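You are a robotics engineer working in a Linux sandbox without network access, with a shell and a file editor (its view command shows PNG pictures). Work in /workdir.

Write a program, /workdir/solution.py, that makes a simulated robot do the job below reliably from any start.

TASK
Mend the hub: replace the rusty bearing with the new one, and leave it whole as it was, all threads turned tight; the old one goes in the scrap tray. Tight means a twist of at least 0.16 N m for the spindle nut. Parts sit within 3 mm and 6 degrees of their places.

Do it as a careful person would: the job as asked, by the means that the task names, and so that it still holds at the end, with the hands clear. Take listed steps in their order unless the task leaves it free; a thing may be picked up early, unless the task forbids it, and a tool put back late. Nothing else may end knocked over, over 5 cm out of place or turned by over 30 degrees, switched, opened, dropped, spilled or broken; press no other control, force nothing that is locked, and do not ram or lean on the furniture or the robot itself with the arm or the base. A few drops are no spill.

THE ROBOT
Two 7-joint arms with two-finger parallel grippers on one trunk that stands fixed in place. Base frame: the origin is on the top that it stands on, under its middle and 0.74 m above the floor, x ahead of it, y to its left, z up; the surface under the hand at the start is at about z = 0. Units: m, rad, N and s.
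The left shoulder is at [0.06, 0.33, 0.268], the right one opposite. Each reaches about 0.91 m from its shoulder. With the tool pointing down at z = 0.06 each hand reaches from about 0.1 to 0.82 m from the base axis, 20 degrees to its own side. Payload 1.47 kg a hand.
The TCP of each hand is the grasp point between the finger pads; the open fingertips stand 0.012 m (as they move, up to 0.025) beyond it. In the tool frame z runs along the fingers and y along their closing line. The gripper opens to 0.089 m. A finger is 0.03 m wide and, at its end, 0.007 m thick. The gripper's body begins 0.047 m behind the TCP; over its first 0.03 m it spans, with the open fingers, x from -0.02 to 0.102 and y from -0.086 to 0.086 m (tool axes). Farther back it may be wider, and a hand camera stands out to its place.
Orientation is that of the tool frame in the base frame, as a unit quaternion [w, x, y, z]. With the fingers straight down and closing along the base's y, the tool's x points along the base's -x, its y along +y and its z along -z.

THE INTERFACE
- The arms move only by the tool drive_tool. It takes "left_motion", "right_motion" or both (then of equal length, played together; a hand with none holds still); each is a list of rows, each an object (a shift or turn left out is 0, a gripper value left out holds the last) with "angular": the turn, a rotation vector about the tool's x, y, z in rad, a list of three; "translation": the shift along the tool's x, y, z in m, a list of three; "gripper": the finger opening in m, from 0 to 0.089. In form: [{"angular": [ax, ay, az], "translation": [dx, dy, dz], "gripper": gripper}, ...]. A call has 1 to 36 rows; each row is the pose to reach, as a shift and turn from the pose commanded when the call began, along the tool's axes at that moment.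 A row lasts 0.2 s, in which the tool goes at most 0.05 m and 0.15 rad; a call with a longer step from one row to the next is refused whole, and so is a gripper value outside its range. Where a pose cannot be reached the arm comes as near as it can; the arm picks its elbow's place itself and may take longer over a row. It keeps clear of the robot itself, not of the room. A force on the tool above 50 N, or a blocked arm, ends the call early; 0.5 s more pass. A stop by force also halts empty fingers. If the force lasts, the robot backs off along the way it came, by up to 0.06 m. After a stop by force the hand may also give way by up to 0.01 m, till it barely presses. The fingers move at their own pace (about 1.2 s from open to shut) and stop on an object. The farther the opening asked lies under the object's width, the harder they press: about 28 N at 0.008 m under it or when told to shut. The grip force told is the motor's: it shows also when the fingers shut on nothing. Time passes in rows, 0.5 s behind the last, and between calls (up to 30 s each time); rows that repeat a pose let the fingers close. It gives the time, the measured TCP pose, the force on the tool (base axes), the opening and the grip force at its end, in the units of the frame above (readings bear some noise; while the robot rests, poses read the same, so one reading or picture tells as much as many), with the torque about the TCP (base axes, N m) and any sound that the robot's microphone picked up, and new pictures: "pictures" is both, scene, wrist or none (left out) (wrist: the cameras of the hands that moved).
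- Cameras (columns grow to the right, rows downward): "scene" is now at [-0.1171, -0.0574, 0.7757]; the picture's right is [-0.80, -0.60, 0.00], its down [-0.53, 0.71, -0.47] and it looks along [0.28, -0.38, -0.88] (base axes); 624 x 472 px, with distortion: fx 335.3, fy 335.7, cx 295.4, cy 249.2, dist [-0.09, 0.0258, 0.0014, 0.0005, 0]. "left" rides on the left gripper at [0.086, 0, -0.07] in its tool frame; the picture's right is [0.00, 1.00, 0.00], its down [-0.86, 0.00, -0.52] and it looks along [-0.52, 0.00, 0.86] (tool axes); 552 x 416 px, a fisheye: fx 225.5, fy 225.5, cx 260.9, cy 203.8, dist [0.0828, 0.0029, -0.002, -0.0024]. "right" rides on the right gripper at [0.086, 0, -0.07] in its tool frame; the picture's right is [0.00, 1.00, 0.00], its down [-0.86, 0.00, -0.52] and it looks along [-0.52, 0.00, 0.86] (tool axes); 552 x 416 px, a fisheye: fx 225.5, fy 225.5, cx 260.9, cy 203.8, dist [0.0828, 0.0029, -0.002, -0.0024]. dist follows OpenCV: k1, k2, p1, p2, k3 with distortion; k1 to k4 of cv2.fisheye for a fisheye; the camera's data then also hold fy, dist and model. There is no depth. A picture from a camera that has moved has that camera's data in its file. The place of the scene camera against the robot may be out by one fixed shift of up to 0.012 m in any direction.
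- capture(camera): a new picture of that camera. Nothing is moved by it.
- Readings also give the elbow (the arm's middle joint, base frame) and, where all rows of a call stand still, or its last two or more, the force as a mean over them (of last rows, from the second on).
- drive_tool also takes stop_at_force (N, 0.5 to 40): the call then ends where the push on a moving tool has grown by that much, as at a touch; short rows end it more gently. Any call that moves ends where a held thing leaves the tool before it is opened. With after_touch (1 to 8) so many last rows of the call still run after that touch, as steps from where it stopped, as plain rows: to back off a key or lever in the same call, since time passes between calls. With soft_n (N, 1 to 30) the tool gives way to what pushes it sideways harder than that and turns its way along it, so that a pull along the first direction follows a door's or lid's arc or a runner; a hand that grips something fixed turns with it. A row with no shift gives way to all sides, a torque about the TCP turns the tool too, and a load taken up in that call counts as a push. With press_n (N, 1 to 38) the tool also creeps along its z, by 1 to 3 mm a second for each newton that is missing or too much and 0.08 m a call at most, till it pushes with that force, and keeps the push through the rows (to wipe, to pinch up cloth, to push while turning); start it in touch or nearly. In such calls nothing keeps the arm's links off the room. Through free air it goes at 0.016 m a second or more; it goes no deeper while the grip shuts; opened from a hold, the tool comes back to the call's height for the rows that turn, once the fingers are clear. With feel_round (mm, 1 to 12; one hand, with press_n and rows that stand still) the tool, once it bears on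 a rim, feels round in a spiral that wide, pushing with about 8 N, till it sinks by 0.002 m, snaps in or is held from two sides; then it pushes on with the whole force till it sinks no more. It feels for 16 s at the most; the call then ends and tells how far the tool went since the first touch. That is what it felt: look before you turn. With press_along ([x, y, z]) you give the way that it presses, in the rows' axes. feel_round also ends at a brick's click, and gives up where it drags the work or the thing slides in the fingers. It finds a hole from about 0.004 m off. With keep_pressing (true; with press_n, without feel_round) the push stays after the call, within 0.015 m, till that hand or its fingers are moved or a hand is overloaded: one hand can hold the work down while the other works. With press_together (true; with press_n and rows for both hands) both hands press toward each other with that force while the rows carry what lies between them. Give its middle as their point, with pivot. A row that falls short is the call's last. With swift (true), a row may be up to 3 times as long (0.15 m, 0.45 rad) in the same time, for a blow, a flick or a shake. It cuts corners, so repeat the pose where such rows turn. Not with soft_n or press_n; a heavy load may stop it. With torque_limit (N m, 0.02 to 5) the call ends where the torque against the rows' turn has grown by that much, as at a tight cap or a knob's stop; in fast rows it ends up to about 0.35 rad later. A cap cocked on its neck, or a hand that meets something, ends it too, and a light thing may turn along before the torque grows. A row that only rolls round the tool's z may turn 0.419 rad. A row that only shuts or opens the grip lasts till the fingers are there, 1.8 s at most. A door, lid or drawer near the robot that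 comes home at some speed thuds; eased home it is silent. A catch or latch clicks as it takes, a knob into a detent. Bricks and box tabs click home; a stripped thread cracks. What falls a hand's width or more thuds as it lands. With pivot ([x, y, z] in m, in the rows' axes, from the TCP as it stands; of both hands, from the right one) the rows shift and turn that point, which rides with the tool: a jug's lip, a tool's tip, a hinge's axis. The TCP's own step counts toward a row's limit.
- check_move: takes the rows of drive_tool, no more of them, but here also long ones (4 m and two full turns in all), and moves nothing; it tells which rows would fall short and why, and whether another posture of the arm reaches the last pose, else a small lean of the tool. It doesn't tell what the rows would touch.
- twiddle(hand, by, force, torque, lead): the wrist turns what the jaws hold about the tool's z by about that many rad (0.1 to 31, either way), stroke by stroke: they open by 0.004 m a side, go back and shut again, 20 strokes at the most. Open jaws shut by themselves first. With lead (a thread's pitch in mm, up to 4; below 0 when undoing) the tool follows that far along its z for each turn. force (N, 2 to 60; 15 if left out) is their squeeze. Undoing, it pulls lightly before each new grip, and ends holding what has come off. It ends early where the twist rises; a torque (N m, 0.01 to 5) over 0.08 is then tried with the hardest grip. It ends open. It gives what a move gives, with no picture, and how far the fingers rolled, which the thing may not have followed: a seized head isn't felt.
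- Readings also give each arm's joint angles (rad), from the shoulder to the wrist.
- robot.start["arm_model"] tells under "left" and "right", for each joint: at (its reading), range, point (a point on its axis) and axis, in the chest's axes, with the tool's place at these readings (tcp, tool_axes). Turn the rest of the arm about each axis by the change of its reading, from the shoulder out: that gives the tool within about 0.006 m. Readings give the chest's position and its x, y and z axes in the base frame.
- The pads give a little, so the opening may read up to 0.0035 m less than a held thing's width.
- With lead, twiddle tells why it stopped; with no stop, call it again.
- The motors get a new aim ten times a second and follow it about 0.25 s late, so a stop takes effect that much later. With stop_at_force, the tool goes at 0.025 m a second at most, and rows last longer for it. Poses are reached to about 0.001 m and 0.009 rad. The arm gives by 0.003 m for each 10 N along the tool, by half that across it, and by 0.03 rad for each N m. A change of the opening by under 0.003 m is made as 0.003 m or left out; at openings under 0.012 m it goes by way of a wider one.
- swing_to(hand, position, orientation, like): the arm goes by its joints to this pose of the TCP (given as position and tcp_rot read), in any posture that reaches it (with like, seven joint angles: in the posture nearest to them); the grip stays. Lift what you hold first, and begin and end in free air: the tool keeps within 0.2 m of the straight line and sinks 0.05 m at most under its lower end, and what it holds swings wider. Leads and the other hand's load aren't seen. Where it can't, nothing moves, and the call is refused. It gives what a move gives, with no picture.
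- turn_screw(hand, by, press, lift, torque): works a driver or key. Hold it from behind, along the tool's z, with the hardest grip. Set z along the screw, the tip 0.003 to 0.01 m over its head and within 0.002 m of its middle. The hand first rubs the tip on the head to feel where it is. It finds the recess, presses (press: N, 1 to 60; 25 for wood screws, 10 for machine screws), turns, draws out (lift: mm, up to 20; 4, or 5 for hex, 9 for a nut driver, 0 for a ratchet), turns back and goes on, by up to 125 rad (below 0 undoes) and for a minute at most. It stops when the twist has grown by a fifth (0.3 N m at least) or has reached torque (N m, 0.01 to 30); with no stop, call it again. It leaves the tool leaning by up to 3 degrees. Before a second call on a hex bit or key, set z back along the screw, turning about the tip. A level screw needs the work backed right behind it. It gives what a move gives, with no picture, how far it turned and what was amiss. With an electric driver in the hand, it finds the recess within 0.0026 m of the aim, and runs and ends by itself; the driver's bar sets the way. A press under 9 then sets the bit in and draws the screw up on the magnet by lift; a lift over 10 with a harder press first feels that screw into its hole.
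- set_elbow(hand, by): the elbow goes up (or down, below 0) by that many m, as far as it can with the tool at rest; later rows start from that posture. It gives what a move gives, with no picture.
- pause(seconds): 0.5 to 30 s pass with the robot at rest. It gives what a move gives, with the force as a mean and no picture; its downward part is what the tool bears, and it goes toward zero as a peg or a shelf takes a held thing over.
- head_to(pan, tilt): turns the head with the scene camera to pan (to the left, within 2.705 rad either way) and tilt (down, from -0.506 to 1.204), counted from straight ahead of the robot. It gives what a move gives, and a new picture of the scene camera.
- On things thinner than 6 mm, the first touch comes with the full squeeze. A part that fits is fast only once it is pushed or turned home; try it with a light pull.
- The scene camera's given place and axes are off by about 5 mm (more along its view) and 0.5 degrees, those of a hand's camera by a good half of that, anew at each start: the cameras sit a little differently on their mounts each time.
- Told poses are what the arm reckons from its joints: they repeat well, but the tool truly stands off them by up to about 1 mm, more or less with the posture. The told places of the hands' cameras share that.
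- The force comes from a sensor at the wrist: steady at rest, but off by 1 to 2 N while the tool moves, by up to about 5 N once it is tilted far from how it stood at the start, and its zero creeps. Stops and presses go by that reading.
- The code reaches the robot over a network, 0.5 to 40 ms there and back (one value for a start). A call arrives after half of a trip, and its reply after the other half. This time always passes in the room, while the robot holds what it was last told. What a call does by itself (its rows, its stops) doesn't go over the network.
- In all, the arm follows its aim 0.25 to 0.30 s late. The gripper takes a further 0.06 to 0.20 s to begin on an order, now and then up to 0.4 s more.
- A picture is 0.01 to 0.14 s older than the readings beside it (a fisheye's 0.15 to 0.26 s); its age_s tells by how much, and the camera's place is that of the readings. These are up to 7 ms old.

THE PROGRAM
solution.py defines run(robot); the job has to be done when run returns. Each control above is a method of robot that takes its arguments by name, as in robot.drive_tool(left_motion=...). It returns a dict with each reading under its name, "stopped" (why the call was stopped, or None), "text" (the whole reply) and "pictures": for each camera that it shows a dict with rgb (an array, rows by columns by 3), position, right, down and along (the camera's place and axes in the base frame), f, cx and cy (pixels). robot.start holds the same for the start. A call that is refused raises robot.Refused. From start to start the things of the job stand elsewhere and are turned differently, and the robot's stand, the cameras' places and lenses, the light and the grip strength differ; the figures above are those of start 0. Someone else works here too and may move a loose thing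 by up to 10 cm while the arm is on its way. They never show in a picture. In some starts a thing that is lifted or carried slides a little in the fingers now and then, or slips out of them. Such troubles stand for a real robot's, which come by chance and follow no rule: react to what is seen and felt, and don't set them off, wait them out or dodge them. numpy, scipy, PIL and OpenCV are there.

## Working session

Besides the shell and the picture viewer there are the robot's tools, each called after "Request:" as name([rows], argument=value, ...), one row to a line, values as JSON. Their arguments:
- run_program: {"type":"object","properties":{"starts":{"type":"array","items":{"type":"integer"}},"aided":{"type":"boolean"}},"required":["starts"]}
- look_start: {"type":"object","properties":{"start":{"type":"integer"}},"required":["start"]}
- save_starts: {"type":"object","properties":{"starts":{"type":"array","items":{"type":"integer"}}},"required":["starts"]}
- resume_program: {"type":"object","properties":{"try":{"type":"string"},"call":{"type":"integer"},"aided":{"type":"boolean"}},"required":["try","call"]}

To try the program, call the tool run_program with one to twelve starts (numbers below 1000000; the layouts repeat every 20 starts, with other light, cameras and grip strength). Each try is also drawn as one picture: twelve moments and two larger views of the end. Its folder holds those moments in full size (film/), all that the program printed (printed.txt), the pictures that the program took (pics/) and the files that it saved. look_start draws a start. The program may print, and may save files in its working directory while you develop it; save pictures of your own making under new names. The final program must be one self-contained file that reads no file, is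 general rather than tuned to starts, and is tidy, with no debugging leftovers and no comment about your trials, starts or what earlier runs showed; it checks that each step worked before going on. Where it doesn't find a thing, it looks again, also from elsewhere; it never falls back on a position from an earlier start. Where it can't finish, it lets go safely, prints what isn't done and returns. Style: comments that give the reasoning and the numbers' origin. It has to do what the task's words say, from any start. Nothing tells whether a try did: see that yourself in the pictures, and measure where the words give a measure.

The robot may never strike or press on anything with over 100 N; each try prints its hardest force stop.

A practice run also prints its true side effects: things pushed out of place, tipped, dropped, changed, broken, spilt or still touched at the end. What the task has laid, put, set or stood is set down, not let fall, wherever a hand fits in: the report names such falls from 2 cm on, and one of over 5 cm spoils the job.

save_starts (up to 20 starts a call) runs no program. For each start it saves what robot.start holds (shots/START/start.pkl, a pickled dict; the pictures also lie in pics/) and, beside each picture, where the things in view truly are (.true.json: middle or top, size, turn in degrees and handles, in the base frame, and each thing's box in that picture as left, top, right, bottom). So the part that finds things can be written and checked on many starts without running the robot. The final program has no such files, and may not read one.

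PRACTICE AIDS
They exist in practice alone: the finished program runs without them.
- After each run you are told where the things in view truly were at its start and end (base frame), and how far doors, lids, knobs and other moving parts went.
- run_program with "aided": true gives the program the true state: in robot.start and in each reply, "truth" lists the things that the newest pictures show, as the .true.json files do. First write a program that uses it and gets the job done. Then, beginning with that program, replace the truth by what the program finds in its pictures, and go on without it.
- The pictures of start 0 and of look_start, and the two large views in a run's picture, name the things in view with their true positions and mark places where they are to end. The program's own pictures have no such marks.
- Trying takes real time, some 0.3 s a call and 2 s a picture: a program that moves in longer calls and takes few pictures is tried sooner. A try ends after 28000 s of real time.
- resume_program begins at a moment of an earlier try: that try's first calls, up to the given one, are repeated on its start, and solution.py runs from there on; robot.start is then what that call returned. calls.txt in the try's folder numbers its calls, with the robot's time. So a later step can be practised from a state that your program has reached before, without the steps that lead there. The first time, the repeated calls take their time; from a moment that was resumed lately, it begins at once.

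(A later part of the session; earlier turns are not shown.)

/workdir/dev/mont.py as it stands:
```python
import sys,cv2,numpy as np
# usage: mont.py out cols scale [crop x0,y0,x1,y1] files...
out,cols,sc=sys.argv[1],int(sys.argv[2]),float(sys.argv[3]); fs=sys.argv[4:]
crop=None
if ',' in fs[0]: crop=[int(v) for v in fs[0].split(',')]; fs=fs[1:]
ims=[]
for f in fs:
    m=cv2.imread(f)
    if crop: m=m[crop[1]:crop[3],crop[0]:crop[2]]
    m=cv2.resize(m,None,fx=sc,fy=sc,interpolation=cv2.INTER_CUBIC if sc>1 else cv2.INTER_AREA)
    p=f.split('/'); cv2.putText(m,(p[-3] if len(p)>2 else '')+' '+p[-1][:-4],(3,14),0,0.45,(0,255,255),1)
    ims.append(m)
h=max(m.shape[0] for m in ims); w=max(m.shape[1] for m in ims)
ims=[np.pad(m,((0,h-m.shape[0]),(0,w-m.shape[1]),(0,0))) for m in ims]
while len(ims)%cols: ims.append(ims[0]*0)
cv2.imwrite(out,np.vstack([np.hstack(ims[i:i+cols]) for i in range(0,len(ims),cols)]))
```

```bash
cd /workdir && for r in 013 014 015; do echo "#### $r"; cut -c1-210 runs/${r}_start0/printed.txt | head -70; done; ls runs/013_start0/pics runs/016_start0/pics runs/017_start0/pics | head -120
```

```text
#### 013
True [ 2.000e-03  4.850e-01  1.395e+00  2.084e+00  2.431e+00 -3.610e-01
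  2.020e-01] [ 0.2221 -0.1518  0.1678]
[-2.372  0.857  1.854  1.733 -0.819  1.677 -2.536]
[ 0.457 -0.269  0.421  2.002  0.112  1.386 -0.396]
pick spacer t 455.8 p [ 0.3485 -0.1986  0.0379] F [ 0.   0.2 -0.4] T [-0.02  0.03  0.  ] w 0.0376 28.0 stop 
   TRUE copper spacer sleeve [0.222, -0.156, 0.13] [0.038, 0.038, 0.029] -90.0 0 [0.115, 0.145] {}
down 0.0948 t 462.5 p [ 0.2219 -0.1539  0.1327] F [ 0.3  0.  -1.8] T [0.01 0.06 0.  ] w 0.0376 27.8 stop stopped in row 7 (left hand): the force on the tool changed by as much as was asked; the c
  0.0931 t 463.5 p [ 0.222 -0.154  0.131] F [ 0.1  0.  -1.5] T [ 0.02  0.04 -0.01] w 0.0376 28.0 stop 
  0.0906 t 464.4 p [ 0.2218 -0.154   0.1285] F [ 0.  -0.1 -1.5] T [0.03 0.02 0.  ] w 0.0376 28.2 stop 
  0.0890 t 465.4 p [ 0.222  -0.154   0.1269] F [-0.1  0.1 -1.6] T [0.   0.01 0.  ] w 0.0376 28.0 stop 
  0.0867 t 466.4 p [ 0.222  -0.1541  0.1246] F [ 0.3 -0.2 -1.5] T [0.05 0.06 0.  ] w 0.0376 28.1 stop 
  0.0848 t 467.4 p [ 0.2219 -0.1538  0.1227] F [ 0.1 -0.3 -1.6] T [0.05 0.04 0.  ] w 0.0376 27.5 stop 
  0.0832 t 468.3 p [ 0.2218 -0.154   0.1211] F [ 0.3 -0.1 -1.5] T [0.03 0.06 0.01] w 0.0376 28.0 stop 
  0.0805 t 469.3 p [ 0.2218 -0.154   0.1184] F [ 0.1  0.  -1.4] T [0.02 0.04 0.01] w 0.0376 28.4 stop 
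  0.0790 t 470.3 p [ 0.2217 -0.1539  0.1169] F [-0.2  0.1 -1.3] T [-0.01  0.    0.01] w 0.0376 28.0 stop 
  0.0769 t 471.2 p [ 0.2219 -0.1541  0.1148] F [ 0.1  0.  -1.3] T [ 0.02  0.03 -0.01] w 0.0376 27.6 stop 
  0.0751 t 472.2 p [ 0.2217 -0.1539  0.113 ] F [ 0.1  0.3 -1.6] T [0.02 0.06 0.01] w 0.0376 27.7 stop 
  0.0724 t 473.2 p [ 0.2217 -0.1538  0.1103] F [ 0.1 -0.2 -1.4] T [0.05 0.03 0.  ] w 0.0376 28.0 stop 
  0.0709 t 474.1 p [ 0.2217 -0.1538  0.1088] F [ 0.   0.  -1.4] T [0.02 0.02 0.  ] w 0.0376 27.9 stop 
  0.0689 t 475.1 p [ 0.2216 -0.1535  0.1068] F [-0.9  2.4 -0.8] T [0.08 0.09 0.  ] w 0.0376 28.0 stop 
  0.0671 t 476.1 p [ 0.2214 -0.1537  0.105 ] F [-1.3  2.2 -0.7] T [0.08 0.06 0.01] w 0.0376 28.4 stop 
   TRUE copper spacer sleeve [0.222, -0.156, 0.059] [0.038, 0.038, 0.029] -90.0 0 [0.044, 0.073] {}
pick hub t 487.1 p [0.3001 0.2691 0.0619] F [-0.7 -1.  -0.1] T [ 0.07 -0.04 -0.04] w 0.0548 28.5 stop 
   TRUE alloy hub body [0.222, -0.155, 0.149] [0.128, 0.128, 0.066] -90.0 0 [0.116, 0.183] {}
down 0.0197 t 498.6 p [ 0.2225 -0.155   0.0816] F [ 0.2 -0.6 -6. ] T [ 0.02  0.   -0.02] w 0.0548 27.4 stop stopped in row 25 (left hand): the force on the tool changed by as much as was asked; the 
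  0.0197 t 499.6 p [ 0.2225 -0.155   0.0816] F [-0.1  1.  -0.9] T [ 0.06  0.07 -0.01] w 0.0548 28.2 stop 
  0.0197 t 500.6 p [ 0.2225 -0.1551  0.0816] F [-0.9  3.4  3.8] T [ 0.08  0.05 -0.01] w 0.0548 28.1 stop 
  0.0197 t 501.5 p [ 0.2226 -0.1551  0.0816] F [-1.5  5.8  8. ] T [ 0.1   0.11 -0.03] w 0.0548 27.5 stop 
  0.0196 t 502.5 p [ 0.2226 -0.1552  0.0815] F [-1.9  7.9 12.2] T [ 0.13  0.18 -0.11] w 0.0548 27.7 stop 
   TRUE alloy hub body [0.222, -0.155, 0.053] [0.128, 0.128, 0.066] -90.0 0 [0.02, 0.086] {}
pick outer t 514.2 p [0.2986 0.1295 0.0368] F [0.4 0.2 0.4] T [0.01 0.03 0.  ] w 0.0428 28.0 stop 
   TRUE small outer bearing [0.221, -0.156, 0.126] [0.043, 0.043, 0.022] -90.0 0 [0.115, 0.137] {}
down 0.0924 t 520.9 p [ 0.222  -0.155   0.1292] F [ 1.1 -1.2 -5.5] T [-0.02  0.02  0.01] w 0.0428 28.1 stop stopped in row 8 (left hand): the force on the tool changed by as much as was asked; the c
  0.0926 t 521.9 p [ 0.2219 -0.155   0.1294] F [ 1.2  2.4 -1.3] T [ 0.09  0.01 -0.01] w 0.0428 28.3 stop 
  0.0926 t 522.9 p [ 0.2219 -0.1552  0.1294] F [-0.2  3.   2.2] T [0.13 0.04 0.02] w 0.0428 27.6 stop 
  0.0924 t 523.8 p [ 0.2219 -0.1554  0.1292] F [-0.5  4.7  5.6] T [0.12 0.06 0.01] w 0.0428 27.8 stop 
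  0.0919 t 524.8 p [ 0.2221 -0.1558  0.1287] F [0.1 3.7 6.5] T [0.14 0.03 0.  ] w 0.0428 27.7 stop 
  0.0898 t 525.8 p [ 0.222  -0.156   0.1266] F [-0.1  4.3  7.4] T [0.11 0.07 0.  ] w 0.0428 28.2 stop 
  0.0897 t 526.7 p [ 0.222  -0.156   0.1265] F [-0.9  7.  11.8] T [ 0.16  0.07 -0.02] w 0.0428 28.2 stop 
  0.0874 t 527.7 p [ 0.2221 -0.1559  0.1242] F [-0.9  6.9 11.7] T [ 0.15  0.08 -0.02] w 0.0428 27.9 stop 
  0.0869 t 528.7 p [ 0.2221 -0.156   0.1237] F [-1.4  8.2 15.2] T [ 0.16  0.07 -0.03] w 0.0428 28.2 stop 
  0.0854 t 529.6 p [ 0.2222 -0.1563  0.1222] F [-1.1  7.6 14.8] T [ 0.17  0.1  -0.02] w 0.0428 28.1 stop 
  0.0840 t 530.6 p [ 0.222  -0.1561  0.1208] F [-0.7  6.4 14.8] T [ 0.2   0.06 -0.02] w 0.0428 28.0 stop 
Traceback (most recent call last):
  File "solution.py", line 103, in run
    z=pick((0.3,0.1295),0.0135,0.042,'outer'); fit(z,0.074,'outer',0.06,24)
                                               ~~~^^^^^^^^^^^^^^^^^^^^^^^^^
  File "solution.py", line 97, in fit
    L.move(L.p+[0,0,-0.002],hold=1); L.show('  %.4f'%(L.rd('position')[2]-z)); extra(L.last)
    ~~~~~~^^^^^^^^^^^^^^^^^^^^^^^^^
  File "solution.py", line 39, in move
    if 'out of reach' in rep['text'] or np.linalg.norm(s.p-s.rd('position'))>0.012 : extra(rep); raise RuntimeError('short')
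                                                                                                 ^^^^^^^^^^^^^^^^^^^^^^^^^^^
RuntimeError: short
#### 014
 t 520.9 p [ 0.2217 -0.1549  0.1291] F [ 1.1 -1.2 -5.5] T [-0.02  0.02  0.01] w 0.0428 28.3 stop stopped in row 8 (left hand): the force on the tool changed by as much as was asked; the c
press 25 t 523.5 p [ 0.2228 -0.1581  0.1113] F [ 1.3  3.8 16.7] T [ 0.11  0.05 -0.1 ] w 0.0424 27.7 stop 
press 25 t 526.0 p [ 0.223  -0.1586  0.1097] F [-0.7  7.5 23.3] T [ 0.07  0.18 -0.09] w 0.0424 27.7 stop 
   TRUE small outer bearing [0.222, -0.156, 0.094] [0.043, 0.043, 0.022] -88.0 6 [0.081, 0.108] {}
press 35 t 528.6 p [ 0.223  -0.1586  0.1096] F [-2.6 14.5 35.8] T [ 0.19  0.26 -0.09] w 0.0424 28.1 stop 
   TRUE small outer bearing [0.222, -0.156, 0.094] [0.043, 0.043, 0.022] -88.0 6 [0.081, 0.108] {}
 t 530.2 p [ 0.223  -0.1585  0.1096] F [0.  0.1 0.1] T [0.   0.02 0.  ] w 0.0596 0.1 stop 
Traceback (most recent call last):
  File "solution.py", line 88, in run
    L.grip(0.06); L.show(); L.move(H+[0,0,0.16]); truth(robot.capture(camera='left'),'outer')
                            ~~~~~~^^^^^^^^^^^^^^
  File "solution.py", line 39, in move
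    if 'out of reach' in rep['text'] or np.linalg.norm(s.p-s.rd('position'))>0.012 : extra(rep); raise RuntimeError('short')
                                                                                                 ^^^^^^^^^^^^^^^^^^^^^^^^^^^
RuntimeError: short
#### 015
free t 520.1 p [ 0.2225 -0.1555  0.1526] F [ 0.1  0.  -1.1] T [0.02 0.03 0.01] w 0.0428 27.8 stop 
free t 522.0 p [ 0.222  -0.1548  0.1346] F [ 0.2  0.  -1. ] T [ 0.02  0.04 -0.01] w 0.0428 27.9 stop 
0.0963 [  0.    0.  133.3] t 523.0 p [ 0.2221 -0.1548  0.1331] F [ 0.4  0.1 -1. ] T [0.01 0.07 0.  ] w 0.0428 27.8 stop 
0.0951 [1.000e-01 0.000e+00 1.318e+02] t 524.0 p [ 0.2223 -0.1545  0.1319] F [ 0.2  0.  -1. ] T [0.03 0.04 0.01] w 0.0428 28.1 stop 
0.0944 [1.000e-01 0.000e+00 1.303e+02] t 524.9 p [ 0.2223 -0.1551  0.1312] F [-0.1  0.6  1.4] T [0.   0.03 0.01] w 0.0428 27.6 stop 
0.0931 [1.000e-01 1.000e-01 1.288e+02] t 525.9 p [ 0.2223 -0.1553  0.1299] F [ 0.1 -0.2  2.1] T [0.01 0.02 0.  ] w 0.0428 28.2 stop 
0.0925 [1.000e-01 1.000e-01 1.273e+02] t 526.9 p [ 0.2223 -0.1552  0.1293] F [-0.1  0.8  3.7] T [ 0.    0.05 -0.02] w 0.0428 27.9 stop 
0.0917 [  0.    0.3 125.8] t 527.8 p [ 0.2221 -0.1552  0.1285] F [-0.4  1.8  6.2] T [ 0.07  0.07 -0.01] w 0.0428 27.4 stop 
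0.0906 [-1.000e-01  6.000e-01  1.243e+02] t 528.8 p [ 0.2221 -0.1551  0.1274] F [0.5 0.9 5.8] T [0.04 0.07 0.  ] w 0.0428 28.0 stop 
0.0906 [ -0.    0.8 122.8] t 529.8 p [ 0.2221 -0.1551  0.1274] F [-0.8  1.   7.7] T [0.04 0.1  0.04] w 0.0428 28.2 stop 
0.0896 [ -0.2   1.  121.3] t 530.7 p [ 0.2222 -0.155   0.1264] F [-1.1  1.9  9.5] T [0.06 0.08 0.  ] w 0.0428 28.0 stop 
0.0885 [ -0.4   1.4 119.8] t 531.7 p [ 0.2223 -0.1551  0.1253] F [-1.2  2.1  9.7] T [ 0.04  0.08 -0.01] w 0.0428 28.5 stop 
0.0884 [ -0.7   1.8 118.3] t 532.7 p [ 0.2223 -0.155   0.1252] F [-0.5  1.8 12.4] T [0.04 0.1  0.  ] w 0.0428 28.0 stop 
0.0872 [ -0.8   2.2 116.8] t 533.6 p [ 0.2222 -0.155   0.124 ] F [-0.6  1.3 12.5] T [ 0.05  0.07 -0.01] w 0.0428 28.3 stop 
0.0860 [ -0.9   2.4 115.3] t 534.6 p [ 0.2221 -0.1551  0.1228] F [-0.5  1.3 12.5] T [0.03 0.08 0.  ] w 0.0428 27.9 stop 
0.0846 [ -1.1   2.7 113.8] t 535.6 p [ 0.2221 -0.1548  0.1214] F [ 0.2 -0.2 11.8] T [-0.03  0.02  0.  ] w 0.0428 27.8 stop 
0.0823 [ -1.    2.6 112.3] t 536.6 p [ 0.2222 -0.1549  0.1191] F [ 0.  -0.3 11.7] T [0.02 0.02 0.  ] w 0.0428 27.7 stop 
0.0814 [ -1.1   2.6 110.8] t 537.5 p [ 0.2223 -0.1548  0.1182] F [ 0.   0.  11.9] T [-0.04  0.03  0.  ] w 0.0428 28.0 stop 
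0.0804 [ -1.1   2.6 109.3] t 538.5 p [ 0.222  -0.1549  0.1172] F [ 0.1 -0.3 11.9] T [0.   0.04 0.  ] w 0.0428 28.1 stop 
0.0782 [ -1.1   2.5 107.8] t 539.5 p [ 0.2222 -0.1548  0.115 ] F [ 0.  -0.3 11.8] T [0.   0.02 0.  ] w 0.0428 28.0 stop 
0.0769 [ -1.1   2.5 106.3] t 540.4 p [ 0.2221 -0.1548  0.1137] F [-1.   1.3 12.6] T [0.06 0.04 0.02] w 0.0428 27.6 stop 
0.0754 [ -1.3   2.7 104.8] t 541.4 p [ 0.222  -0.1548  0.1122] F [-0.2 -0.3 11.9] T [0.01 0.   0.  ] w 0.0428 28.6 stop 
0.0742 [ -1.4   2.7 103.3] t 542.4 p [ 0.222  -0.1548  0.111 ] F [-0.2 -0.3 11.8] T [0.02 0.   0.  ] w 0.0428 28.2 stop 
0.0737 [ -1.4   2.6 101.8] t 543.3 p [ 0.222  -0.1548  0.1105] F [-0.7  1.8 14.9] T [-0.01  0.01 -0.02] w 0.0428 28.4 stop 
0.0731 [ -1.6   3.  100.3] t 544.3 p [ 0.222  -0.1548  0.1099] F [-1.   2.4 16.7] T [ 0.07  0.02 -0.03] w 0.0428 27.7 stop 
0.0729 [-1.8  3.4 98.8] t 545.3 p [ 0.222  -0.1548  0.1097] F [-0.3  2.3 18.2] T [ 0.04  0.02 -0.06] w 0.0428 27.0 stop 
0.0729 [-1.9  3.9 97.3] t 546.2 p [ 0.222  -0.1548  0.1097] F [-0.6  3.6 20.8] T [ 0.07  0.04 -0.01] w 0.0428 28.2 stop 
0.0728 [-2.   4.6 95.8] t 547.2 p [ 0.222  -0.1547  0.1096] F [-0.1  2.2 21.1] T [ 0.14 -0.18  0.14] w 0.0428 27.4 stop 
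0.0728 [-2.1  5.1 94.3] t 548.2 p [ 0.222  -0.1547  0.1096] F [-1.4  3.7 25.5] T [ 0.17  0.04 -0.03] w 0.0428 27.8 stop 
   TRUE small outer bearing [0.222, -0.155, 0.084] [0.043, 0.043, 0.022] -89.0 0 [0.073, 0.095] {}
 t 550.0 p [ 0.222  -0.1547  0.1096] F [0.2 0.  0. ] T [0.02 0.05 0.  ] w 0.0601 0.0 stop 
   TRUE small outer bearing [0.222, -0.155, 0.084] [0.043, 0.043, 0.022] -89.0 0 [0.073, 0.095] {}
runs/013_start0/pics:
286_left.json
286_left.png
293_left.json
293_left.png
301_left.json
301_left.png
320_left.json
320_left.png
324_left.json
324_left.png
332_left.json
332_left.png
341_left.json
341_left.png
346_left.json
346_left.png
353_left.json
353_left.png

runs/016_start0/pics:
389_left.json
389_left.png
394_left.json
394_left.png
401_left.json
401_left.png
406_left.json
406_left.png
410_left.json
410_left.png
418_left.json
418_left.png
421_left.json
421_left.png
430_left.json
430_left.png
453_left.json
453_left.png
477_left.json
477_left.png
500_left.json
500_left.png
523_left.json
523_left.png
525_left.json
525_left.png

runs/017_start0/pics:
527_left.json
527_left.png
536_left.json
536_left.png
539_left.json
539_left.png
543_left.json
543_left.png
550_left.json
550_left.png
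593_left.json
593_left.png
597_left.json
597_left.png
601_left.json
601_left.png
608_left.json
608_left.png
651_left.json
651_left.png
655_left.json
655_left.png
```

```bash
cd /workdir && for f in e4 e5 e6 e7; do echo "#### $f"; cat dev/$f.py; done; for r in 007 008; do echo "#### $r"; cut -c1-190 runs/${r}_start0/printed.txt | tail -32; done
```

```text
#### e4
def run(robot):
    L=Arm(robot,'left')
    H=np.array([0.222,-0.155,0])
    R=down(-1.0)
    def put(P,z,w,name):
        P=np.array(list(P)+[0])
        L.move(H+[0,0,0.24],R);L.move(P+[0,0,0.24]); L.move(P+[0,0,z+0.008]); L.move(P+[0,0,z-0.01],step=0.001,stop_at_force=3); L.show('put '+name)
        L.grip(w); L.move(P+[0,0,z+0.04]); truth(robot.capture(camera='left'),name); L.move(P+[0,0,0.24]); L.move(H+[0,0,0.24])
    def take(zt,w,name,op=0.014,n=5):
        z=zt+tip(w)
        L.move(H+[0,0,max(z+0.03,0.14)],grip=w+op); truth(robot.capture(camera='left'),name)
        L.move(H+[0,0,z],stop_at_force=5); L.show('down'); L.grip(w-0.009); L.show(name); L.pic()
        for k in range(1,n+1):
            L.move(H+[0,0,z+0.003*k],hold=1); L.show(); extra(L.last)
    L.move(L.p+[0,0,0.04])
    put((0.28,-0.01),0.026,0.055,'nut')
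    take(0.094,0.046,'washer',n=2); L.move(H+[0,0,0.18],step=0.01); L.pic()
    put((0.21,0.02),0.024,0.06,'washer')
    take(0.0875,0.043,'outer'); L.move(H+[0,0,0.18],step=0.01); L.pic()
    put((0.30,0.13),0.038,0.06,'outer')
    take(0.060,0.056,'hub'); L.move(H+[0,0,0.21],step=0.01); L.show(); truth(robot.capture(camera='left'))
    put((0.30,0.27),0.062,0.075,'hub')
    L.move(H+[0,0,0.15],grip=0.089); truth(robot.capture(camera='left'))
    L.move(H+[0,0,0.11]+0.03*R[:,0],down(-1.0,-0.0)); L.pic()
    L.move(H+[0,0,0.15],R)
#### e5
def run(robot):
    L=Arm(robot,'left')
    H=np.array([0.222,-0.155,0])
    R=down(-1.0)
    def put(P,z,w,name):
        P=np.array(list(P)+[0])
        L.move(H+[0,0,0.2],R);L.move(P+[0,0,0.2]); L.move(P+[0,0,z+0.008]); L.move(P+[0,0,z-0.01],step=0.001,stop_at_force=3); L.show('put '+name)
        L.grip(w); L.move(P+[0,0,z+0.04]); truth(robot.capture(camera='left'),name); L.move(P+[0,0,0.2]); L.move(H+[0,0,0.2])
    L.move(H+[0,0,0.13],grip=0.032,hold=5); L.grip(0.0); L.move(H+[0,0,0.15]); L.move(H+[0,0,0.13],step=0.001,stop_at_force=3); L.show('spindle top (tips shut)')
    L.move(H+[0,0,0.15]); L.grip(0.07)
    L.move(H+[0,0,0.08]); L.move(H+[0,0,0.055],step=0.001,stop_at_force=3); L.show('palm'); L.pic()
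    z=0.058+tip(0.038)
    L.move(H+[0,0,z]); L.grip(0.029); L.show('spacer'); L.pic()
    for k in range(1,4):
        L.move(H+[0,0,z+0.003*k],hold=1); L.show(); extra(L.last)
    L.move(H+[0,0,0.17],step=0.01); L.pic()
    put((0.35,-0.2),0.038,0.06,'spacer')
    L.move(H+[0,0,0.15],grip=0.089)
    # leaning: the hand leans to its camera side
    for th in (0.6,0.9):
        Rt=down(-1.0,-th); print(Rt)
        G=H+[0,0,0.05]
        L.move(G+0.05*R[:,0]+[0,0,0.09],Rt); L.show(); L.pic()
        L.move(G+0.05*R[:,0]+[0,0,0.03],Rt,stop_at_force=3); L.show(); L.pic()
        L.move(G+0.05*R[:,0]+[0,0,0.09],Rt)
    L.move(H+[0,0,0.15],R)
#### e6
def run(robot):
    L=Arm(robot,'left')
    H=np.array([0.222,-0.155,0])
    Rt=down(-1.0,-0.6)
    off=Rt@np.array([-0.003,0,0.012])
    G=H+[0,0,0.031]-off
    L.move(G+[0,0,0.11],Rt,grip=0.07); L.move(G+[0,0,0.06]); L.move(G,stop_at_force=4); L.show('down'); L.pic()
    L.grip(0.04); L.show('rusty'); L.pic()
    for k in range(1,10):
        L.move(G+[0,0,0.003*k],hold=1); L.show(); extra(L.last)
    L.move(G+[0,0,0.11],step=0.01); L.show(); truth(robot.capture(camera='left'),'rusty')
    P=np.array([0.33,-0.09,0.007])-off
    L.move(P+[0,0,0.135]); L.move(P+[0,0,0.012]); L.move(P+[0,0,-0.01],step=0.001,stop_at_force=3); L.show('put')
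    L.grip(0.07); L.move(P+[0,0,0.04]); truth(robot.capture(camera='left'),'rusty'); L.move(P+[0,0,0.15])
    N=np.array([0.094,-0.178,0])
    Rt=down(-1.6,-0.6); off=Rt@np.array([-0.003,0,0.014])
    L.move(N+[0.03,0.03,0.17],Rt); L.show()
    for h in (0.0075,):
        G=N+[0,0,0.0]-off
        L.move(G+[0,0,0.05]); L.pic();L.move(G+[0,0,0.015],grip=0.053+0.012); L.move(G+[0,0,0.0],step=0.001,stop_at_force=3); L.show('touch')
        z=L.p[2]; L.move(L.p+[0,0,0.005]); L.grip(0.04); L.show('new'); L.pic(); z=L.rd('position')[2]
    L.move(L.p+[0,0,0.14]); truth(robot.capture(camera='left'),'new')
    G=H-off; G[2]=z
    L.move(G+[0,0,0.125]); truth(robot.capture(camera='left'),'new')
    L.move(G+[0,0,0.015],step=0.004,stop_at_force=4); L.show('new down'); print('bottom',L.rd('position')[2]-z); truth(robot.capture(camera='left'),'new')
    for k in range(10):
        L.move(L.p+[0,0,-0.002],hold=1); L.show(); extra(L.last)
        if L.rd('force')[2]>22: break
    truth(robot.capture(camera='left'),'new')
    L.grip(0.07); L.move(G+[0,0,0.14]); truth(robot.capture(camera='left'),'new')
#### e7
def run(robot):
    L=Arm(robot,'left')
    H=np.array([0.222,-0.155,0])
    N=np.array([0.094,-0.178,0])
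    L.move(L.p*[1,1,0]+[0,0,0.17])
    Rt=down(-1.6,-0.68); off=Rt@np.array([0.0135,0,tip(0.052)-0.001])
    L.move(N+[0.03,0.03,0.17],Rt); L.show()
    G=N-off
    L.move(G+[0,0,0.05]);L.move(G+[0,0,0.012],grip=0.059); L.move(G+[0,0,-0.005],step=0.001,stop_at_force=2); L.show('touch'); print(L.p-G)
    L.move(L.rd('position')*[0,0,1]+G*[1,1,0]+[0,0,0.0022],hold=1); L.grip(0.043); L.show('new'); L.pic(); z=L.rd('position')[2]
    L.move(L.p+[0,0,0.14]); truth(robot.capture(camera='left'),'new')
    G=H-off; G[2]=z
    L.move(G+[0,0,0.125]); truth(robot.capture(camera='left'),'new')
    L.move(G+[0,0,0.015],step=0.004,stop_at_force=4); L.show('new down'); print('bottom',L.rd('position')[2]-z); truth(robot.capture(camera='left'),'new')
    for k in range(10):
        L.move(L.p+[0,0,-0.002],hold=1); L.show(); extra(L.last)
        if L.rd('force')[2]>22 or L.last['stopped']: break
    truth(robot.capture(camera='left'),'new')
    L.grip(0.07); L.move(G+[0,0,0.14]); truth(robot.capture(camera='left'),'new')
#### 007
 t 395.1 p [ 0.218  -0.1466  0.0683] F [ 0.4  0.3 -1. ] T [-0.02  0.09 -0.05] w 0.0521 28.0 stop 
   TEXT ['stops so far: 1, the hardest at 72 N']
 t 397.6 p [ 0.2176 -0.1467  0.1508] F [ 0.4  0.1 -1.1] T [ 0.01  0.09 -0.05] w 0.0521 28.2 stop 
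   TRUE rusty bearing [0.222, -0.154, 0.144] [0.053, 0.053, 0.02] -90.0 0 [0.134, 0.154] {}
put t 401.5 p [ 0.326  -0.081   0.0272] F [0.5 0.4 0.2] T [-0.04  0.12 -0.05] w 0.0521 28.4 stop stopped in row 4 (left hand): the force on the tool changed by as much as was asked; the c
   TRUE rusty bearing [0.331, -0.088, 0.01] [0.053, 0.053, 0.02] -91.0 0 [0.0, 0.02] {}
 t 406.3 p [ 0.1231 -0.1482  0.17  ] F [ 0.3  0.3 -0.6] T [-0.07  0.04 -0.02] w 0.0695 0.1 stop 
touch t 410.0 p [ 0.0946 -0.1675  0.025 ] F [0.4 0.8 0.9] T [-0.05  0.04 -0.02] w 0.0649 0.1 stop stopped in row 3 (left hand): the force on the tool changed by as much as was asked; the c
new t 412.3 p [ 0.0938 -0.1682  0.0305] F [0.8 0.4 0.8] T [-0.06  0.01 -0.01] w 0.0504 28.0 stop 
   TRUE new bearing [0.093, -0.182, 0.01] [0.053, 0.053, 0.02] -147.0 0 [0.0, 0.02] {}
   TRUE new bearing [0.093, -0.182, 0.01] [0.053, 0.053, 0.02] -147.0 0 [0.0, 0.02] {}
new down t 421.3 p [ 0.2227 -0.1438  0.0484] F [0.3 1.2 1.2] T [-0.05  0.05 -0.04] w 0.0397 0.0 stop stopped in row 28 (left hand): the force on the tool changed by as much as was asked; the
bottom 0.0179
   TRUE new bearing [0.093, -0.182, 0.01] [0.053, 0.053, 0.02] -147.0 0 [0.0, 0.02] {}
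 t 422.2 p [ 0.2223 -0.1439  0.0482] F [0.3 3.  5.3] T [ 0.01  0.06 -0.03] w 0.0399 0.7 stop 
   TEXT ['stops so far: 1, the hardest at 72 N']
 t 423.2 p [ 0.2223 -0.1439  0.0482] F [-0.7  4.4 10. ] T [ 0.03  0.08 -0.01] w 0.0403 1.9 stop 
   TEXT ['stops so far: 1, the hardest at 72 N']
 t 424.8 p [ 0.2224 -0.1445  0.0472] F [-0.6  6.6 13. ] T [0.12 0.1  0.01] w 0.0443 3.8 stop 
   TEXT ['stops so far: 1, the hardest at 72 N']
 t 427.1 p [ 0.221  -0.1441  0.0486] F [-0.8  3.4  4.4] T [ 0.02  0.04 -0.01] w 0.0372 3.5 stop stopped in row 2 (left hand): the held thing left the tool; the commanded pose is now the 
   TEXT ['stops so far: 1, the hardest at 72 N', 'stopped in row 2 (left hand): the held thing left the tool; the commanded pose is now the measured one']
 t 428.1 p [ 0.221  -0.1441  0.0485] F [-1.3  5.1  9.1] T [ 0.08  0.14 -0.03] w 0.0372 3.9 stop 
   TEXT ['stops so far: 1, the hardest at 72 N']
 t 429.0 p [ 0.221  -0.1441  0.0485] F [-1.9  7.4 14.4] T [ 0.12  0.15 -0.02] w 0.0372 4.2 stop 
   TEXT ['stops so far: 1, the hardest at 72 N']
 t 430.0 p [ 0.2211 -0.1441  0.0485] F [-2.   9.4 19.3] T [ 0.19  0.24 -0.04] w 0.0372 4.1 stop 
   TEXT ['stops so far: 1, the hardest at 72 N']
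 t 430.9 p [ 0.2211 -0.1442  0.0483] F [-2.5 11.3 24.2] T [ 0.25  0.29 -0.04] w 0.038 6.0 stop 
   TEXT ['stops so far: 1, the hardest at 72 N']
   TRUE new bearing [0.093, -0.182, 0.01] [0.053, 0.053, 0.02] -147.0 0 [0.0, 0.02] {}
   TRUE new bearing [0.093, -0.182, 0.01] [0.053, 0.053, 0.02] -147.0 0 [0.0, 0.02] {}
#### 008
 t 407.3 p [ 0.1245 -0.1477  0.1699] F [0.1 0.3 0.1] T [-0.01  0.03 -0.02] w 0.0695 0.0 stop 
touch t 413.0 p [ 0.0952 -0.1751  0.0262] F [-0.1  0.4  0.5] T [-0.04  0.03 -0.02] w 0.0584 0.0 stop stopped in row 13 (left hand): the force on the tool changed by as much as was asked; the
[ 0.00110848 -0.00023313  0.00085418]
new t 415.1 p [ 0.0939 -0.1748  0.0283] F [0.3 0.5 0.1] T [-0.02  0.01 -0.01] w 0.0521 24.1 stop 
   TRUE new bearing [0.093, -0.179, 0.15] [0.053, 0.053, 0.02] -148.0 0 [0.14, 0.161] {}
   TRUE new bearing [0.221, -0.156, 0.135] [0.053, 0.053, 0.02] -148.0 0 [0.125, 0.146] {}
new down t 424.1 p [ 0.2223 -0.1518  0.0521] F [-0.1  1.1  0.5] T [-0.06  0.04  0.  ] w 0.0521 24.9 stop stopped in row 28 (left hand): the force on the tool changed by as much as was asked;
bottom 0.0238
   TRUE new bearing [0.222, -0.155, 0.034] [0.053, 0.053, 0.02] -148.0 0 [0.024, 0.044] {}
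 t 425.0 p [ 0.2223 -0.1519  0.052 ] F [0.8 0.8 4.3] T [-0.01  0.1  -0.02] w 0.0521 24.9 stop 
 t 426.0 p [ 0.2223 -0.1519  0.052 ] F [0.  2.9 8.9] T [-0.08 -0.1   0.05] w 0.0521 25.3 stop 
 t 427.0 p [ 0.2222 -0.152   0.0519] F [-0.1  4.9 13.3] T [0.04 0.08 0.03] w 0.0521 24.5 stop 
 t 427.9 p [ 0.2222 -0.1524  0.0509] F [-0.7  5.4 15.4] T [ 0.01  0.06 -0.03] w 0.0521 25.1 stop 
 t 428.9 p [ 0.2222 -0.1529  0.0491] F [-0.7  5.2 15.3] T [-0.07  0.13 -0.07] w 0.0521 25.2 stop 
 t 429.9 p [ 0.2221 -0.1536  0.0469] F [-0.5  3.9 15.5] T [-0.08  0.17 -0.13] w 0.0521 25.2 stop 
 t 430.8 p [ 0.2221 -0.1536  0.0469] F [-0.7  5.3 18.9] T [-0.04  0.16 -0.04] w 0.0521 24.7 stop 
 t 431.8 p [ 0.2223 -0.1538  0.0434] F [-0.8  2.6 16. ] T [ 0.03  0.08 -0.1 ] w 0.0521 24.4 stop 
 t 432.8 p [ 0.2223 -0.1538  0.0434] F [-1.4  5.2 19.9] T [ 0.02  0.1  -0.13] w 0.0521 24.7 stop 
 t 433.7 p [ 0.2221 -0.1545  0.04  ] F [-0.7  2.9 15.5] T [-0.1   0.16  0.05] w 0.0517 24.4 stop 
   TRUE new bearing [0.222, -0.155, 0.034] [0.053, 0.053, 0.02] -148.0 0 [0.024, 0.044] {}
   TRUE new bearing [0.222, -0.155, 0.034] [0.053, 0.053, 0.02] -148.0 0 [0.024, 0.044] {}
```

```bash
cd /workdir && python3 dev/mont.py pics/m1.png 4 0.85 runs/013_start0/pics/{286,293,320,324,332,341,346,353}_left.png runs/016_start0/pics/{394,401,410,418}_left.png runs/017_start0/pics/{536,543,597,601}_left.png
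```

```text
(no output)
```

View /workdir/pics/m1.png

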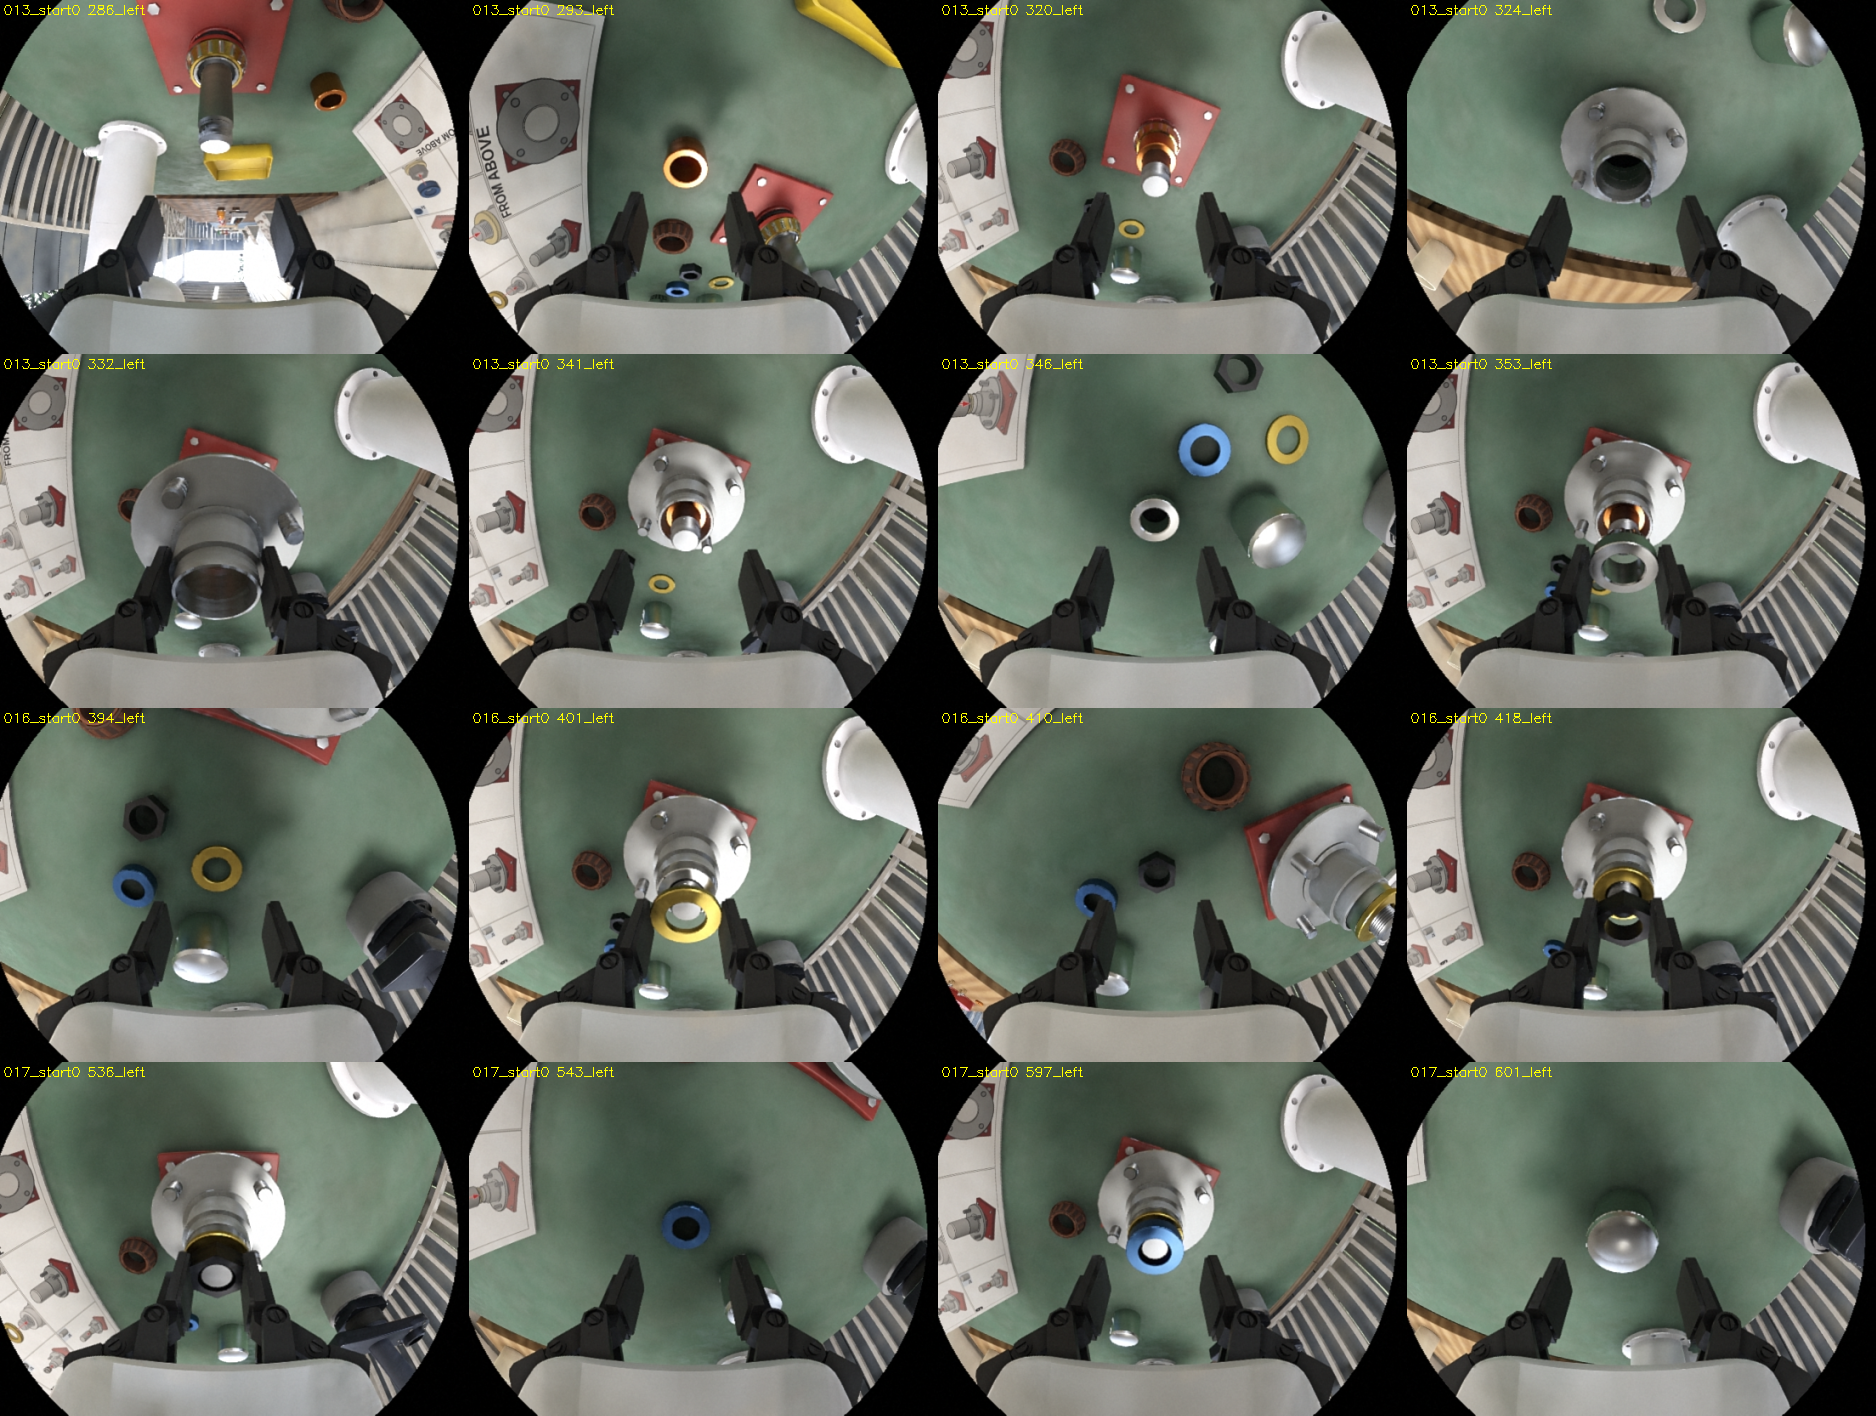

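```bash
cd /workdir && cat > solution.py <<'EOF'
import pickle
def run(robot):
    out=[]
    for pan in (-1.5,-0.75,0,0.75,1.5):
        r=robot.head_to(pan=pan,tilt=1.15)
        out.append({k:v for k,v in r.items()})
    pickle.dump(dict(start=robot.start,sweep=out),open('sweep.pkl','wb'))
    print(r['clock'])
EOF
```

```text
(no output)
```

Request:
run_program(starts=[0,1,2,3,4,5,6,7,8,9], aided=true)

```text
start 0: the program ran to its end; ended at 7 s after 5 calls; force stops 0; side effects: none; picture: runs/020_start0/film.png
truly, at the start (base frame, m): new bearing middle [0.094, -0.178, 0.01], turned -148.0 degrees; alloy hub body middle [0.222, -0.155, 0.053], turned -90.0 degrees; grease cap middle [0.222, -0.155, 0.102], turned -90.0 degrees; scrap tray top [0.258, -0.426, 0.004], turned -82.0 degrees; trailer hub leaflet middle [0.538, -0.085, 0.133], turned -88.0 degrees; scrap tray middle [0.258, -0.426, 0.015], turned -82.0 degrees
truly, at the end (base frame, m): new bearing middle [0.094, -0.178, 0.01], turned -148.0 degrees; alloy hub body middle [0.222, -0.155, 0.053], turned -90.0 degrees; grease cap middle [0.222, -0.155, 0.102], turned -90.0 degrees; scrap tray top [0.258, -0.426, 0.004], turned -82.0 degrees; trailer hub leaflet middle [0.538, -0.085, 0.133], turned -88.0 degrees; scrap tray middle [0.258, -0.426, 0.015], turned -82.0 degrees
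7.5

start 1: the program ran to its end; ended at 8 s after 5 calls; force stops 0; side effects: none; picture: runs/020_start1/film.png
truly, at the start (base frame, m): new bearing middle [0.232, 0.187, 0.01], turned -1.0 degrees; alloy hub body middle [0.122, 0.195, 0.053], turned -90.0 degrees; grease cap middle [0.122, 0.195, 0.102], turned -90.0 degrees; scrap tray top [0.221, -0.112, 0.004], turned -56.0 degrees; trailer hub leaflet middle [0.463, 0.246, 0.133], turned -78.0 degrees; scrap tray middle [0.221, -0.112, 0.015], turned -56.0 degrees
truly, at the end (base frame, m): new bearing middle [0.232, 0.187, 0.01], turned -1.0 degrees; alloy hub body middle [0.122, 0.195, 0.053], turned -90.0 degrees; grease cap middle [0.122, 0.195, 0.102], turned -90.0 degrees; scrap tray top [0.221, -0.112, 0.004], turned -56.0 degrees; trailer hub leaflet middle [0.463, 0.246, 0.133], turned -78.0 degrees; scrap tray middle [0.221, -0.112, 0.015], turned -56.0 degrees
8.3

start 2: the program ran to its end; ended at 8 s after 5 calls; force stops 0; side effects: none; picture: runs/020_start2/film.png
truly, at the start (base frame, m): new bearing middle [0.204, -0.287, 0.01], turned 15.0 degrees; alloy hub body middle [0.222, -0.155, 0.053], turned -90.0 degrees; grease cap middle [0.222, -0.155, 0.102], turned -90.0 degrees; scrap tray top [0.288, -0.447, 0.004], turned -69.0 degrees; scrap tray middle [0.288, -0.447, 0.015], turned -69.0 degrees; trailer hub leaflet middle [0.528, -0.085, 0.133], turned -83.0 degrees
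truly, at the end (base frame, m): new bearing middle [0.204, -0.287, 0.01], turned 15.0 degrees; alloy hub body middle [0.222, -0.155, 0.053], turned -90.0 degrees; grease cap middle [0.222, -0.155, 0.102], turned -90.0 degrees; scrap tray top [0.288, -0.447, 0.004], turned -69.0 degrees; scrap tray middle [0.288, -0.447, 0.015], turned -69.0 degrees; trailer hub leaflet middle [0.528, -0.085, 0.133], turned -83.0 degrees
7.8

start 3: the program ran to its end; ended at 8 s after 5 calls; force stops 0; side effects: none; picture: runs/020_start3/film.png
truly, at the start (base frame, m): new bearing middle [0.325, -0.21, 0.01], turned 98.0 degrees; alloy hub body middle [0.196, -0.165, 0.053], turned -45.0 degrees; grease cap middle [0.196, -0.165, 0.102], turned -45.0 degrees; scrap tray top [0.332, -0.435, 0.004], turned -77.0 degrees; trailer hub leaflet middle [0.473, -0.015, 0.133], turned -39.0 degrees; scrap tray middle [0.332, -0.435, 0.015], turned -77.0 degrees
truly, at the end (base frame, m): new bearing middle [0.325, -0.21, 0.01], turned 98.0 degrees; alloy hub body middle [0.196, -0.165, 0.053], turned -45.0 degrees; grease cap middle [0.196, -0.165, 0.102], turned -45.0 degrees; scrap tray top [0.332, -0.435, 0.004], turned -77.0 degrees; trailer hub leaflet middle [0.473, -0.015, 0.133], turned -39.0 degrees; scrap tray middle [0.332, -0.435, 0.015], turned -77.0 degrees
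7.6

start 4: the program ran to its end; ended at 8 s after 5 calls; force stops 0; side effects: none; picture: runs/020_start4/film.png
truly, at the start (base frame, m): new bearing middle [0.133, 0.016, 0.01], turned -144.0 degrees; alloy hub body middle [0.172, 0.195, 0.053], turned -90.0 degrees; grease cap middle [0.172, 0.195, 0.102], turned -90.0 degrees; scrap tray top [0.137, -0.122, 0.004], turned -103.0 degrees; trailer hub leaflet middle [0.48, 0.238, 0.133], turned -73.0 degrees; scrap tray middle [0.137, -0.122, 0.015], turned -103.0 degrees
truly, at the end (base frame, m): new bearing middle [0.133, 0.016, 0.01], turned -144.0 degrees; alloy hub body middle [0.172, 0.195, 0.053], turned -90.0 degrees; grease cap middle [0.172, 0.195, 0.102], turned -90.0 degrees; scrap tray top [0.137, -0.122, 0.004], turned -103.0 degrees; trailer hub leaflet middle [0.48, 0.238, 0.133], turned -73.0 degrees; scrap tray middle [0.137, -0.122, 0.015], turned -103.0 degrees
8.2

start 5: the program ran to its end; ended at 8 s after 5 calls; force stops 0; side effects: none; picture: runs/020_start5/film.png
truly, at the start (base frame, m): new bearing middle [0.154, -0.032, 0.01], turned -159.0 degrees; alloy hub body middle [0.172, 0.095, 0.053], turned -90.0 degrees; grease cap middle [0.172, 0.095, 0.102], turned -90.0 degrees; scrap tray top [0.285, -0.183, 0.004], turned -100.0 degrees; scrap tray middle [0.285, -0.183, 0.015], turned -100.0 degrees; trailer hub leaflet middle [0.485, 0.153, 0.133], turned -78.0 degrees
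truly, at the end (base frame, m): new bearing middle [0.154, -0.032, 0.01], turned -159.0 degrees; alloy hub body middle [0.172, 0.095, 0.053], turned -90.0 degrees; grease cap middle [0.172, 0.095, 0.102], turned -90.0 degrees; scrap tray top [0.285, -0.183, 0.004], turned -100.0 degrees; scrap tray middle [0.285, -0.183, 0.015], turned -100.0 degrees; trailer hub leaflet middle [0.485, 0.153, 0.133], turned -78.0 degrees
8.4

start 6: the program ran to its end; ended at 8 s after 5 calls; force stops 0; side effects: none; picture: runs/020_start6/film.png
truly, at the start (base frame, m): new bearing middle [0.222, -0.303, 0.01], turned 20.0 degrees; alloy hub body middle [0.196, -0.165, 0.053], turned -45.0 degrees; grease cap middle [0.196, -0.165, 0.102], turned -45.0 degrees; scrap tray top [0.351, -0.442, 0.004], turned -74.0 degrees; trailer hub leaflet middle [0.414, -0.031, 0.133], turned -28.0 degrees; scrap tray middle [0.351, -0.442, 0.015], turned -74.0 degrees
truly, at the end (base frame, m): new bearing middle [0.222, -0.303, 0.01], turned 20.0 degrees; alloy hub body middle [0.196, -0.165, 0.053], turned -45.0 degrees; grease cap middle [0.196, -0.165, 0.102], turned -45.0 degrees; scrap tray top [0.351, -0.442, 0.004], turned -74.0 degrees; trailer hub leaflet middle [0.414, -0.031, 0.133], turned -28.0 degrees; scrap tray middle [0.351, -0.442, 0.015], turned -74.0 degrees
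7.9

start 7: the program ran to its end; ended at 8 s after 5 calls; force stops 0; side effects: none; picture: runs/020_start7/film.png
truly, at the start (base frame, m): new bearing middle [0.537, 0.219, 0.01], turned 134.0 degrees; alloy hub body middle [0.545, 0.078, 0.053], turned 180.0 degrees; grease cap middle [0.545, 0.078, 0.102], turned 180.0 degrees; scrap tray top [0.265, 0.137, 0.004], turned -146.0 degrees; scrap tray middle [0.265, 0.137, 0.015], turned -146.0 degrees; trailer hub leaflet middle [0.669, -0.194, 0.133], turned -160.0 degrees
truly, at the end (base frame, m): new bearing middle [0.537, 0.219, 0.01], turned 134.0 degrees; alloy hub body middle [0.545, 0.078, 0.053], turned 180.0 degrees; grease cap middle [0.545, 0.078, 0.102], turned 180.0 degrees; scrap tray top [0.265, 0.137, 0.004], turned -146.0 degrees; scrap tray middle [0.265, 0.137, 0.015], turned -146.0 degrees; trailer hub leaflet middle [0.669, -0.194, 0.133], turned -160.0 degrees
8.3

start 8: the program ran to its end; ended at 8 s after 5 calls; force stops 0; side effects: none; picture: runs/020_start8/film.png
truly, at the start (base frame, m): new bearing middle [0.352, -0.263, 0.01], turned -163.0 degrees; alloy hub body middle [0.196, -0.165, 0.053], turned -45.0 degrees; grease cap middle [0.196, -0.165, 0.102], turned -45.0 degrees; scrap tray top [0.275, -0.37, 0.004], turned -31.0 degrees; trailer hub leaflet middle [0.355, 0.039, 0.133], turned -37.0 degrees; scrap tray middle [0.275, -0.37, 0.015], turned -31.0 degrees
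truly, at the end (base frame, m): new bearing middle [0.352, -0.263, 0.01], turned -163.0 degrees; alloy hub body middle [0.196, -0.165, 0.053], turned -45.0 degrees; grease cap middle [0.196, -0.165, 0.102], turned -45.0 degrees; scrap tray top [0.275, -0.37, 0.004], turned -31.0 degrees; trailer hub leaflet middle [0.355, 0.039, 0.133], turned -37.0 degrees; scrap tray middle [0.275, -0.37, 0.015], turned -31.0 degrees
7.7

start 9: the program ran to its end; ended at 8 s after 5 calls; force stops 0; side effects: none; picture: runs/020_start9/film.png
truly, at the start (base frame, m): new bearing middle [0.222, -0.376, 0.01], turned -161.0 degrees; alloy hub body middle [0.267, -0.236, 0.053], turned -45.0 degrees; grease cap middle [0.267, -0.236, 0.102], turned -45.0 degrees; scrap tray top [0.451, -0.431, 0.004], turned -28.0 degrees; trailer hub leaflet middle [0.532, -0.125, 0.133], turned -34.0 degrees; scrap tray middle [0.451, -0.431, 0.015], turned -28.0 degrees
truly, at the end (base frame, m): new bearing middle [0.222, -0.376, 0.01], turned -161.0 degrees; alloy hub body middle [0.267, -0.236, 0.053], turned -45.0 degrees; grease cap middle [0.267, -0.236, 0.102], turned -45.0 degrees; scrap tray top [0.451, -0.431, 0.004], turned -28.0 degrees; trailer hub leaflet middle [0.532, -0.125, 0.133], turned -34.0 degrees; scrap tray middle [0.451, -0.431, 0.015], turned -28.0 degrees
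7.7
```

```bash
ls /workdir/runs | tail -11; ls /workdir/runs/020*
```

```text
019_start0
020_start0
020_start1
020_start2
020_start3
020_start4
020_start5
020_start6
020_start7
020_start8
020_start9
/workdir/runs/020_start0:
calls.txt
film
film.png
pics
printed.txt
solution.py
sweep.pkl

/workdir/runs/020_start1:
calls.txt
film
film.png
pics
printed.txt
solution.py
sweep.pkl

/workdir/runs/020_start2:
calls.txt
film
film.png
pics
printed.txt
solution.py
sweep.pkl

/workdir/runs/020_start3:
calls.txt
film
film.png
pics
printed.txt
solution.py
sweep.pkl

/workdir/runs/020_start4:
calls.txt
film
film.png
pics
printed.txt
solution.py
sweep.pkl

/workdir/runs/020_start5:
calls.txt
film
film.png
pics
printed.txt
solution.py
sweep.pkl

/workdir/runs/020_start6:
calls.txt
film
film.png
pics
printed.txt
solution.py
sweep.pkl

/workdir/runs/020_start7:
calls.txt
film
film.png
pics
printed.txt
solution.py
sweep.pkl

/workdir/runs/020_start8:
calls.txt
film
film.png
pics
printed.txt
solution.py
sweep.pkl

/workdir/runs/020_start9:
calls.txt
film
film.png
pics
printed.txt
solution.py
sweep.pkl
```

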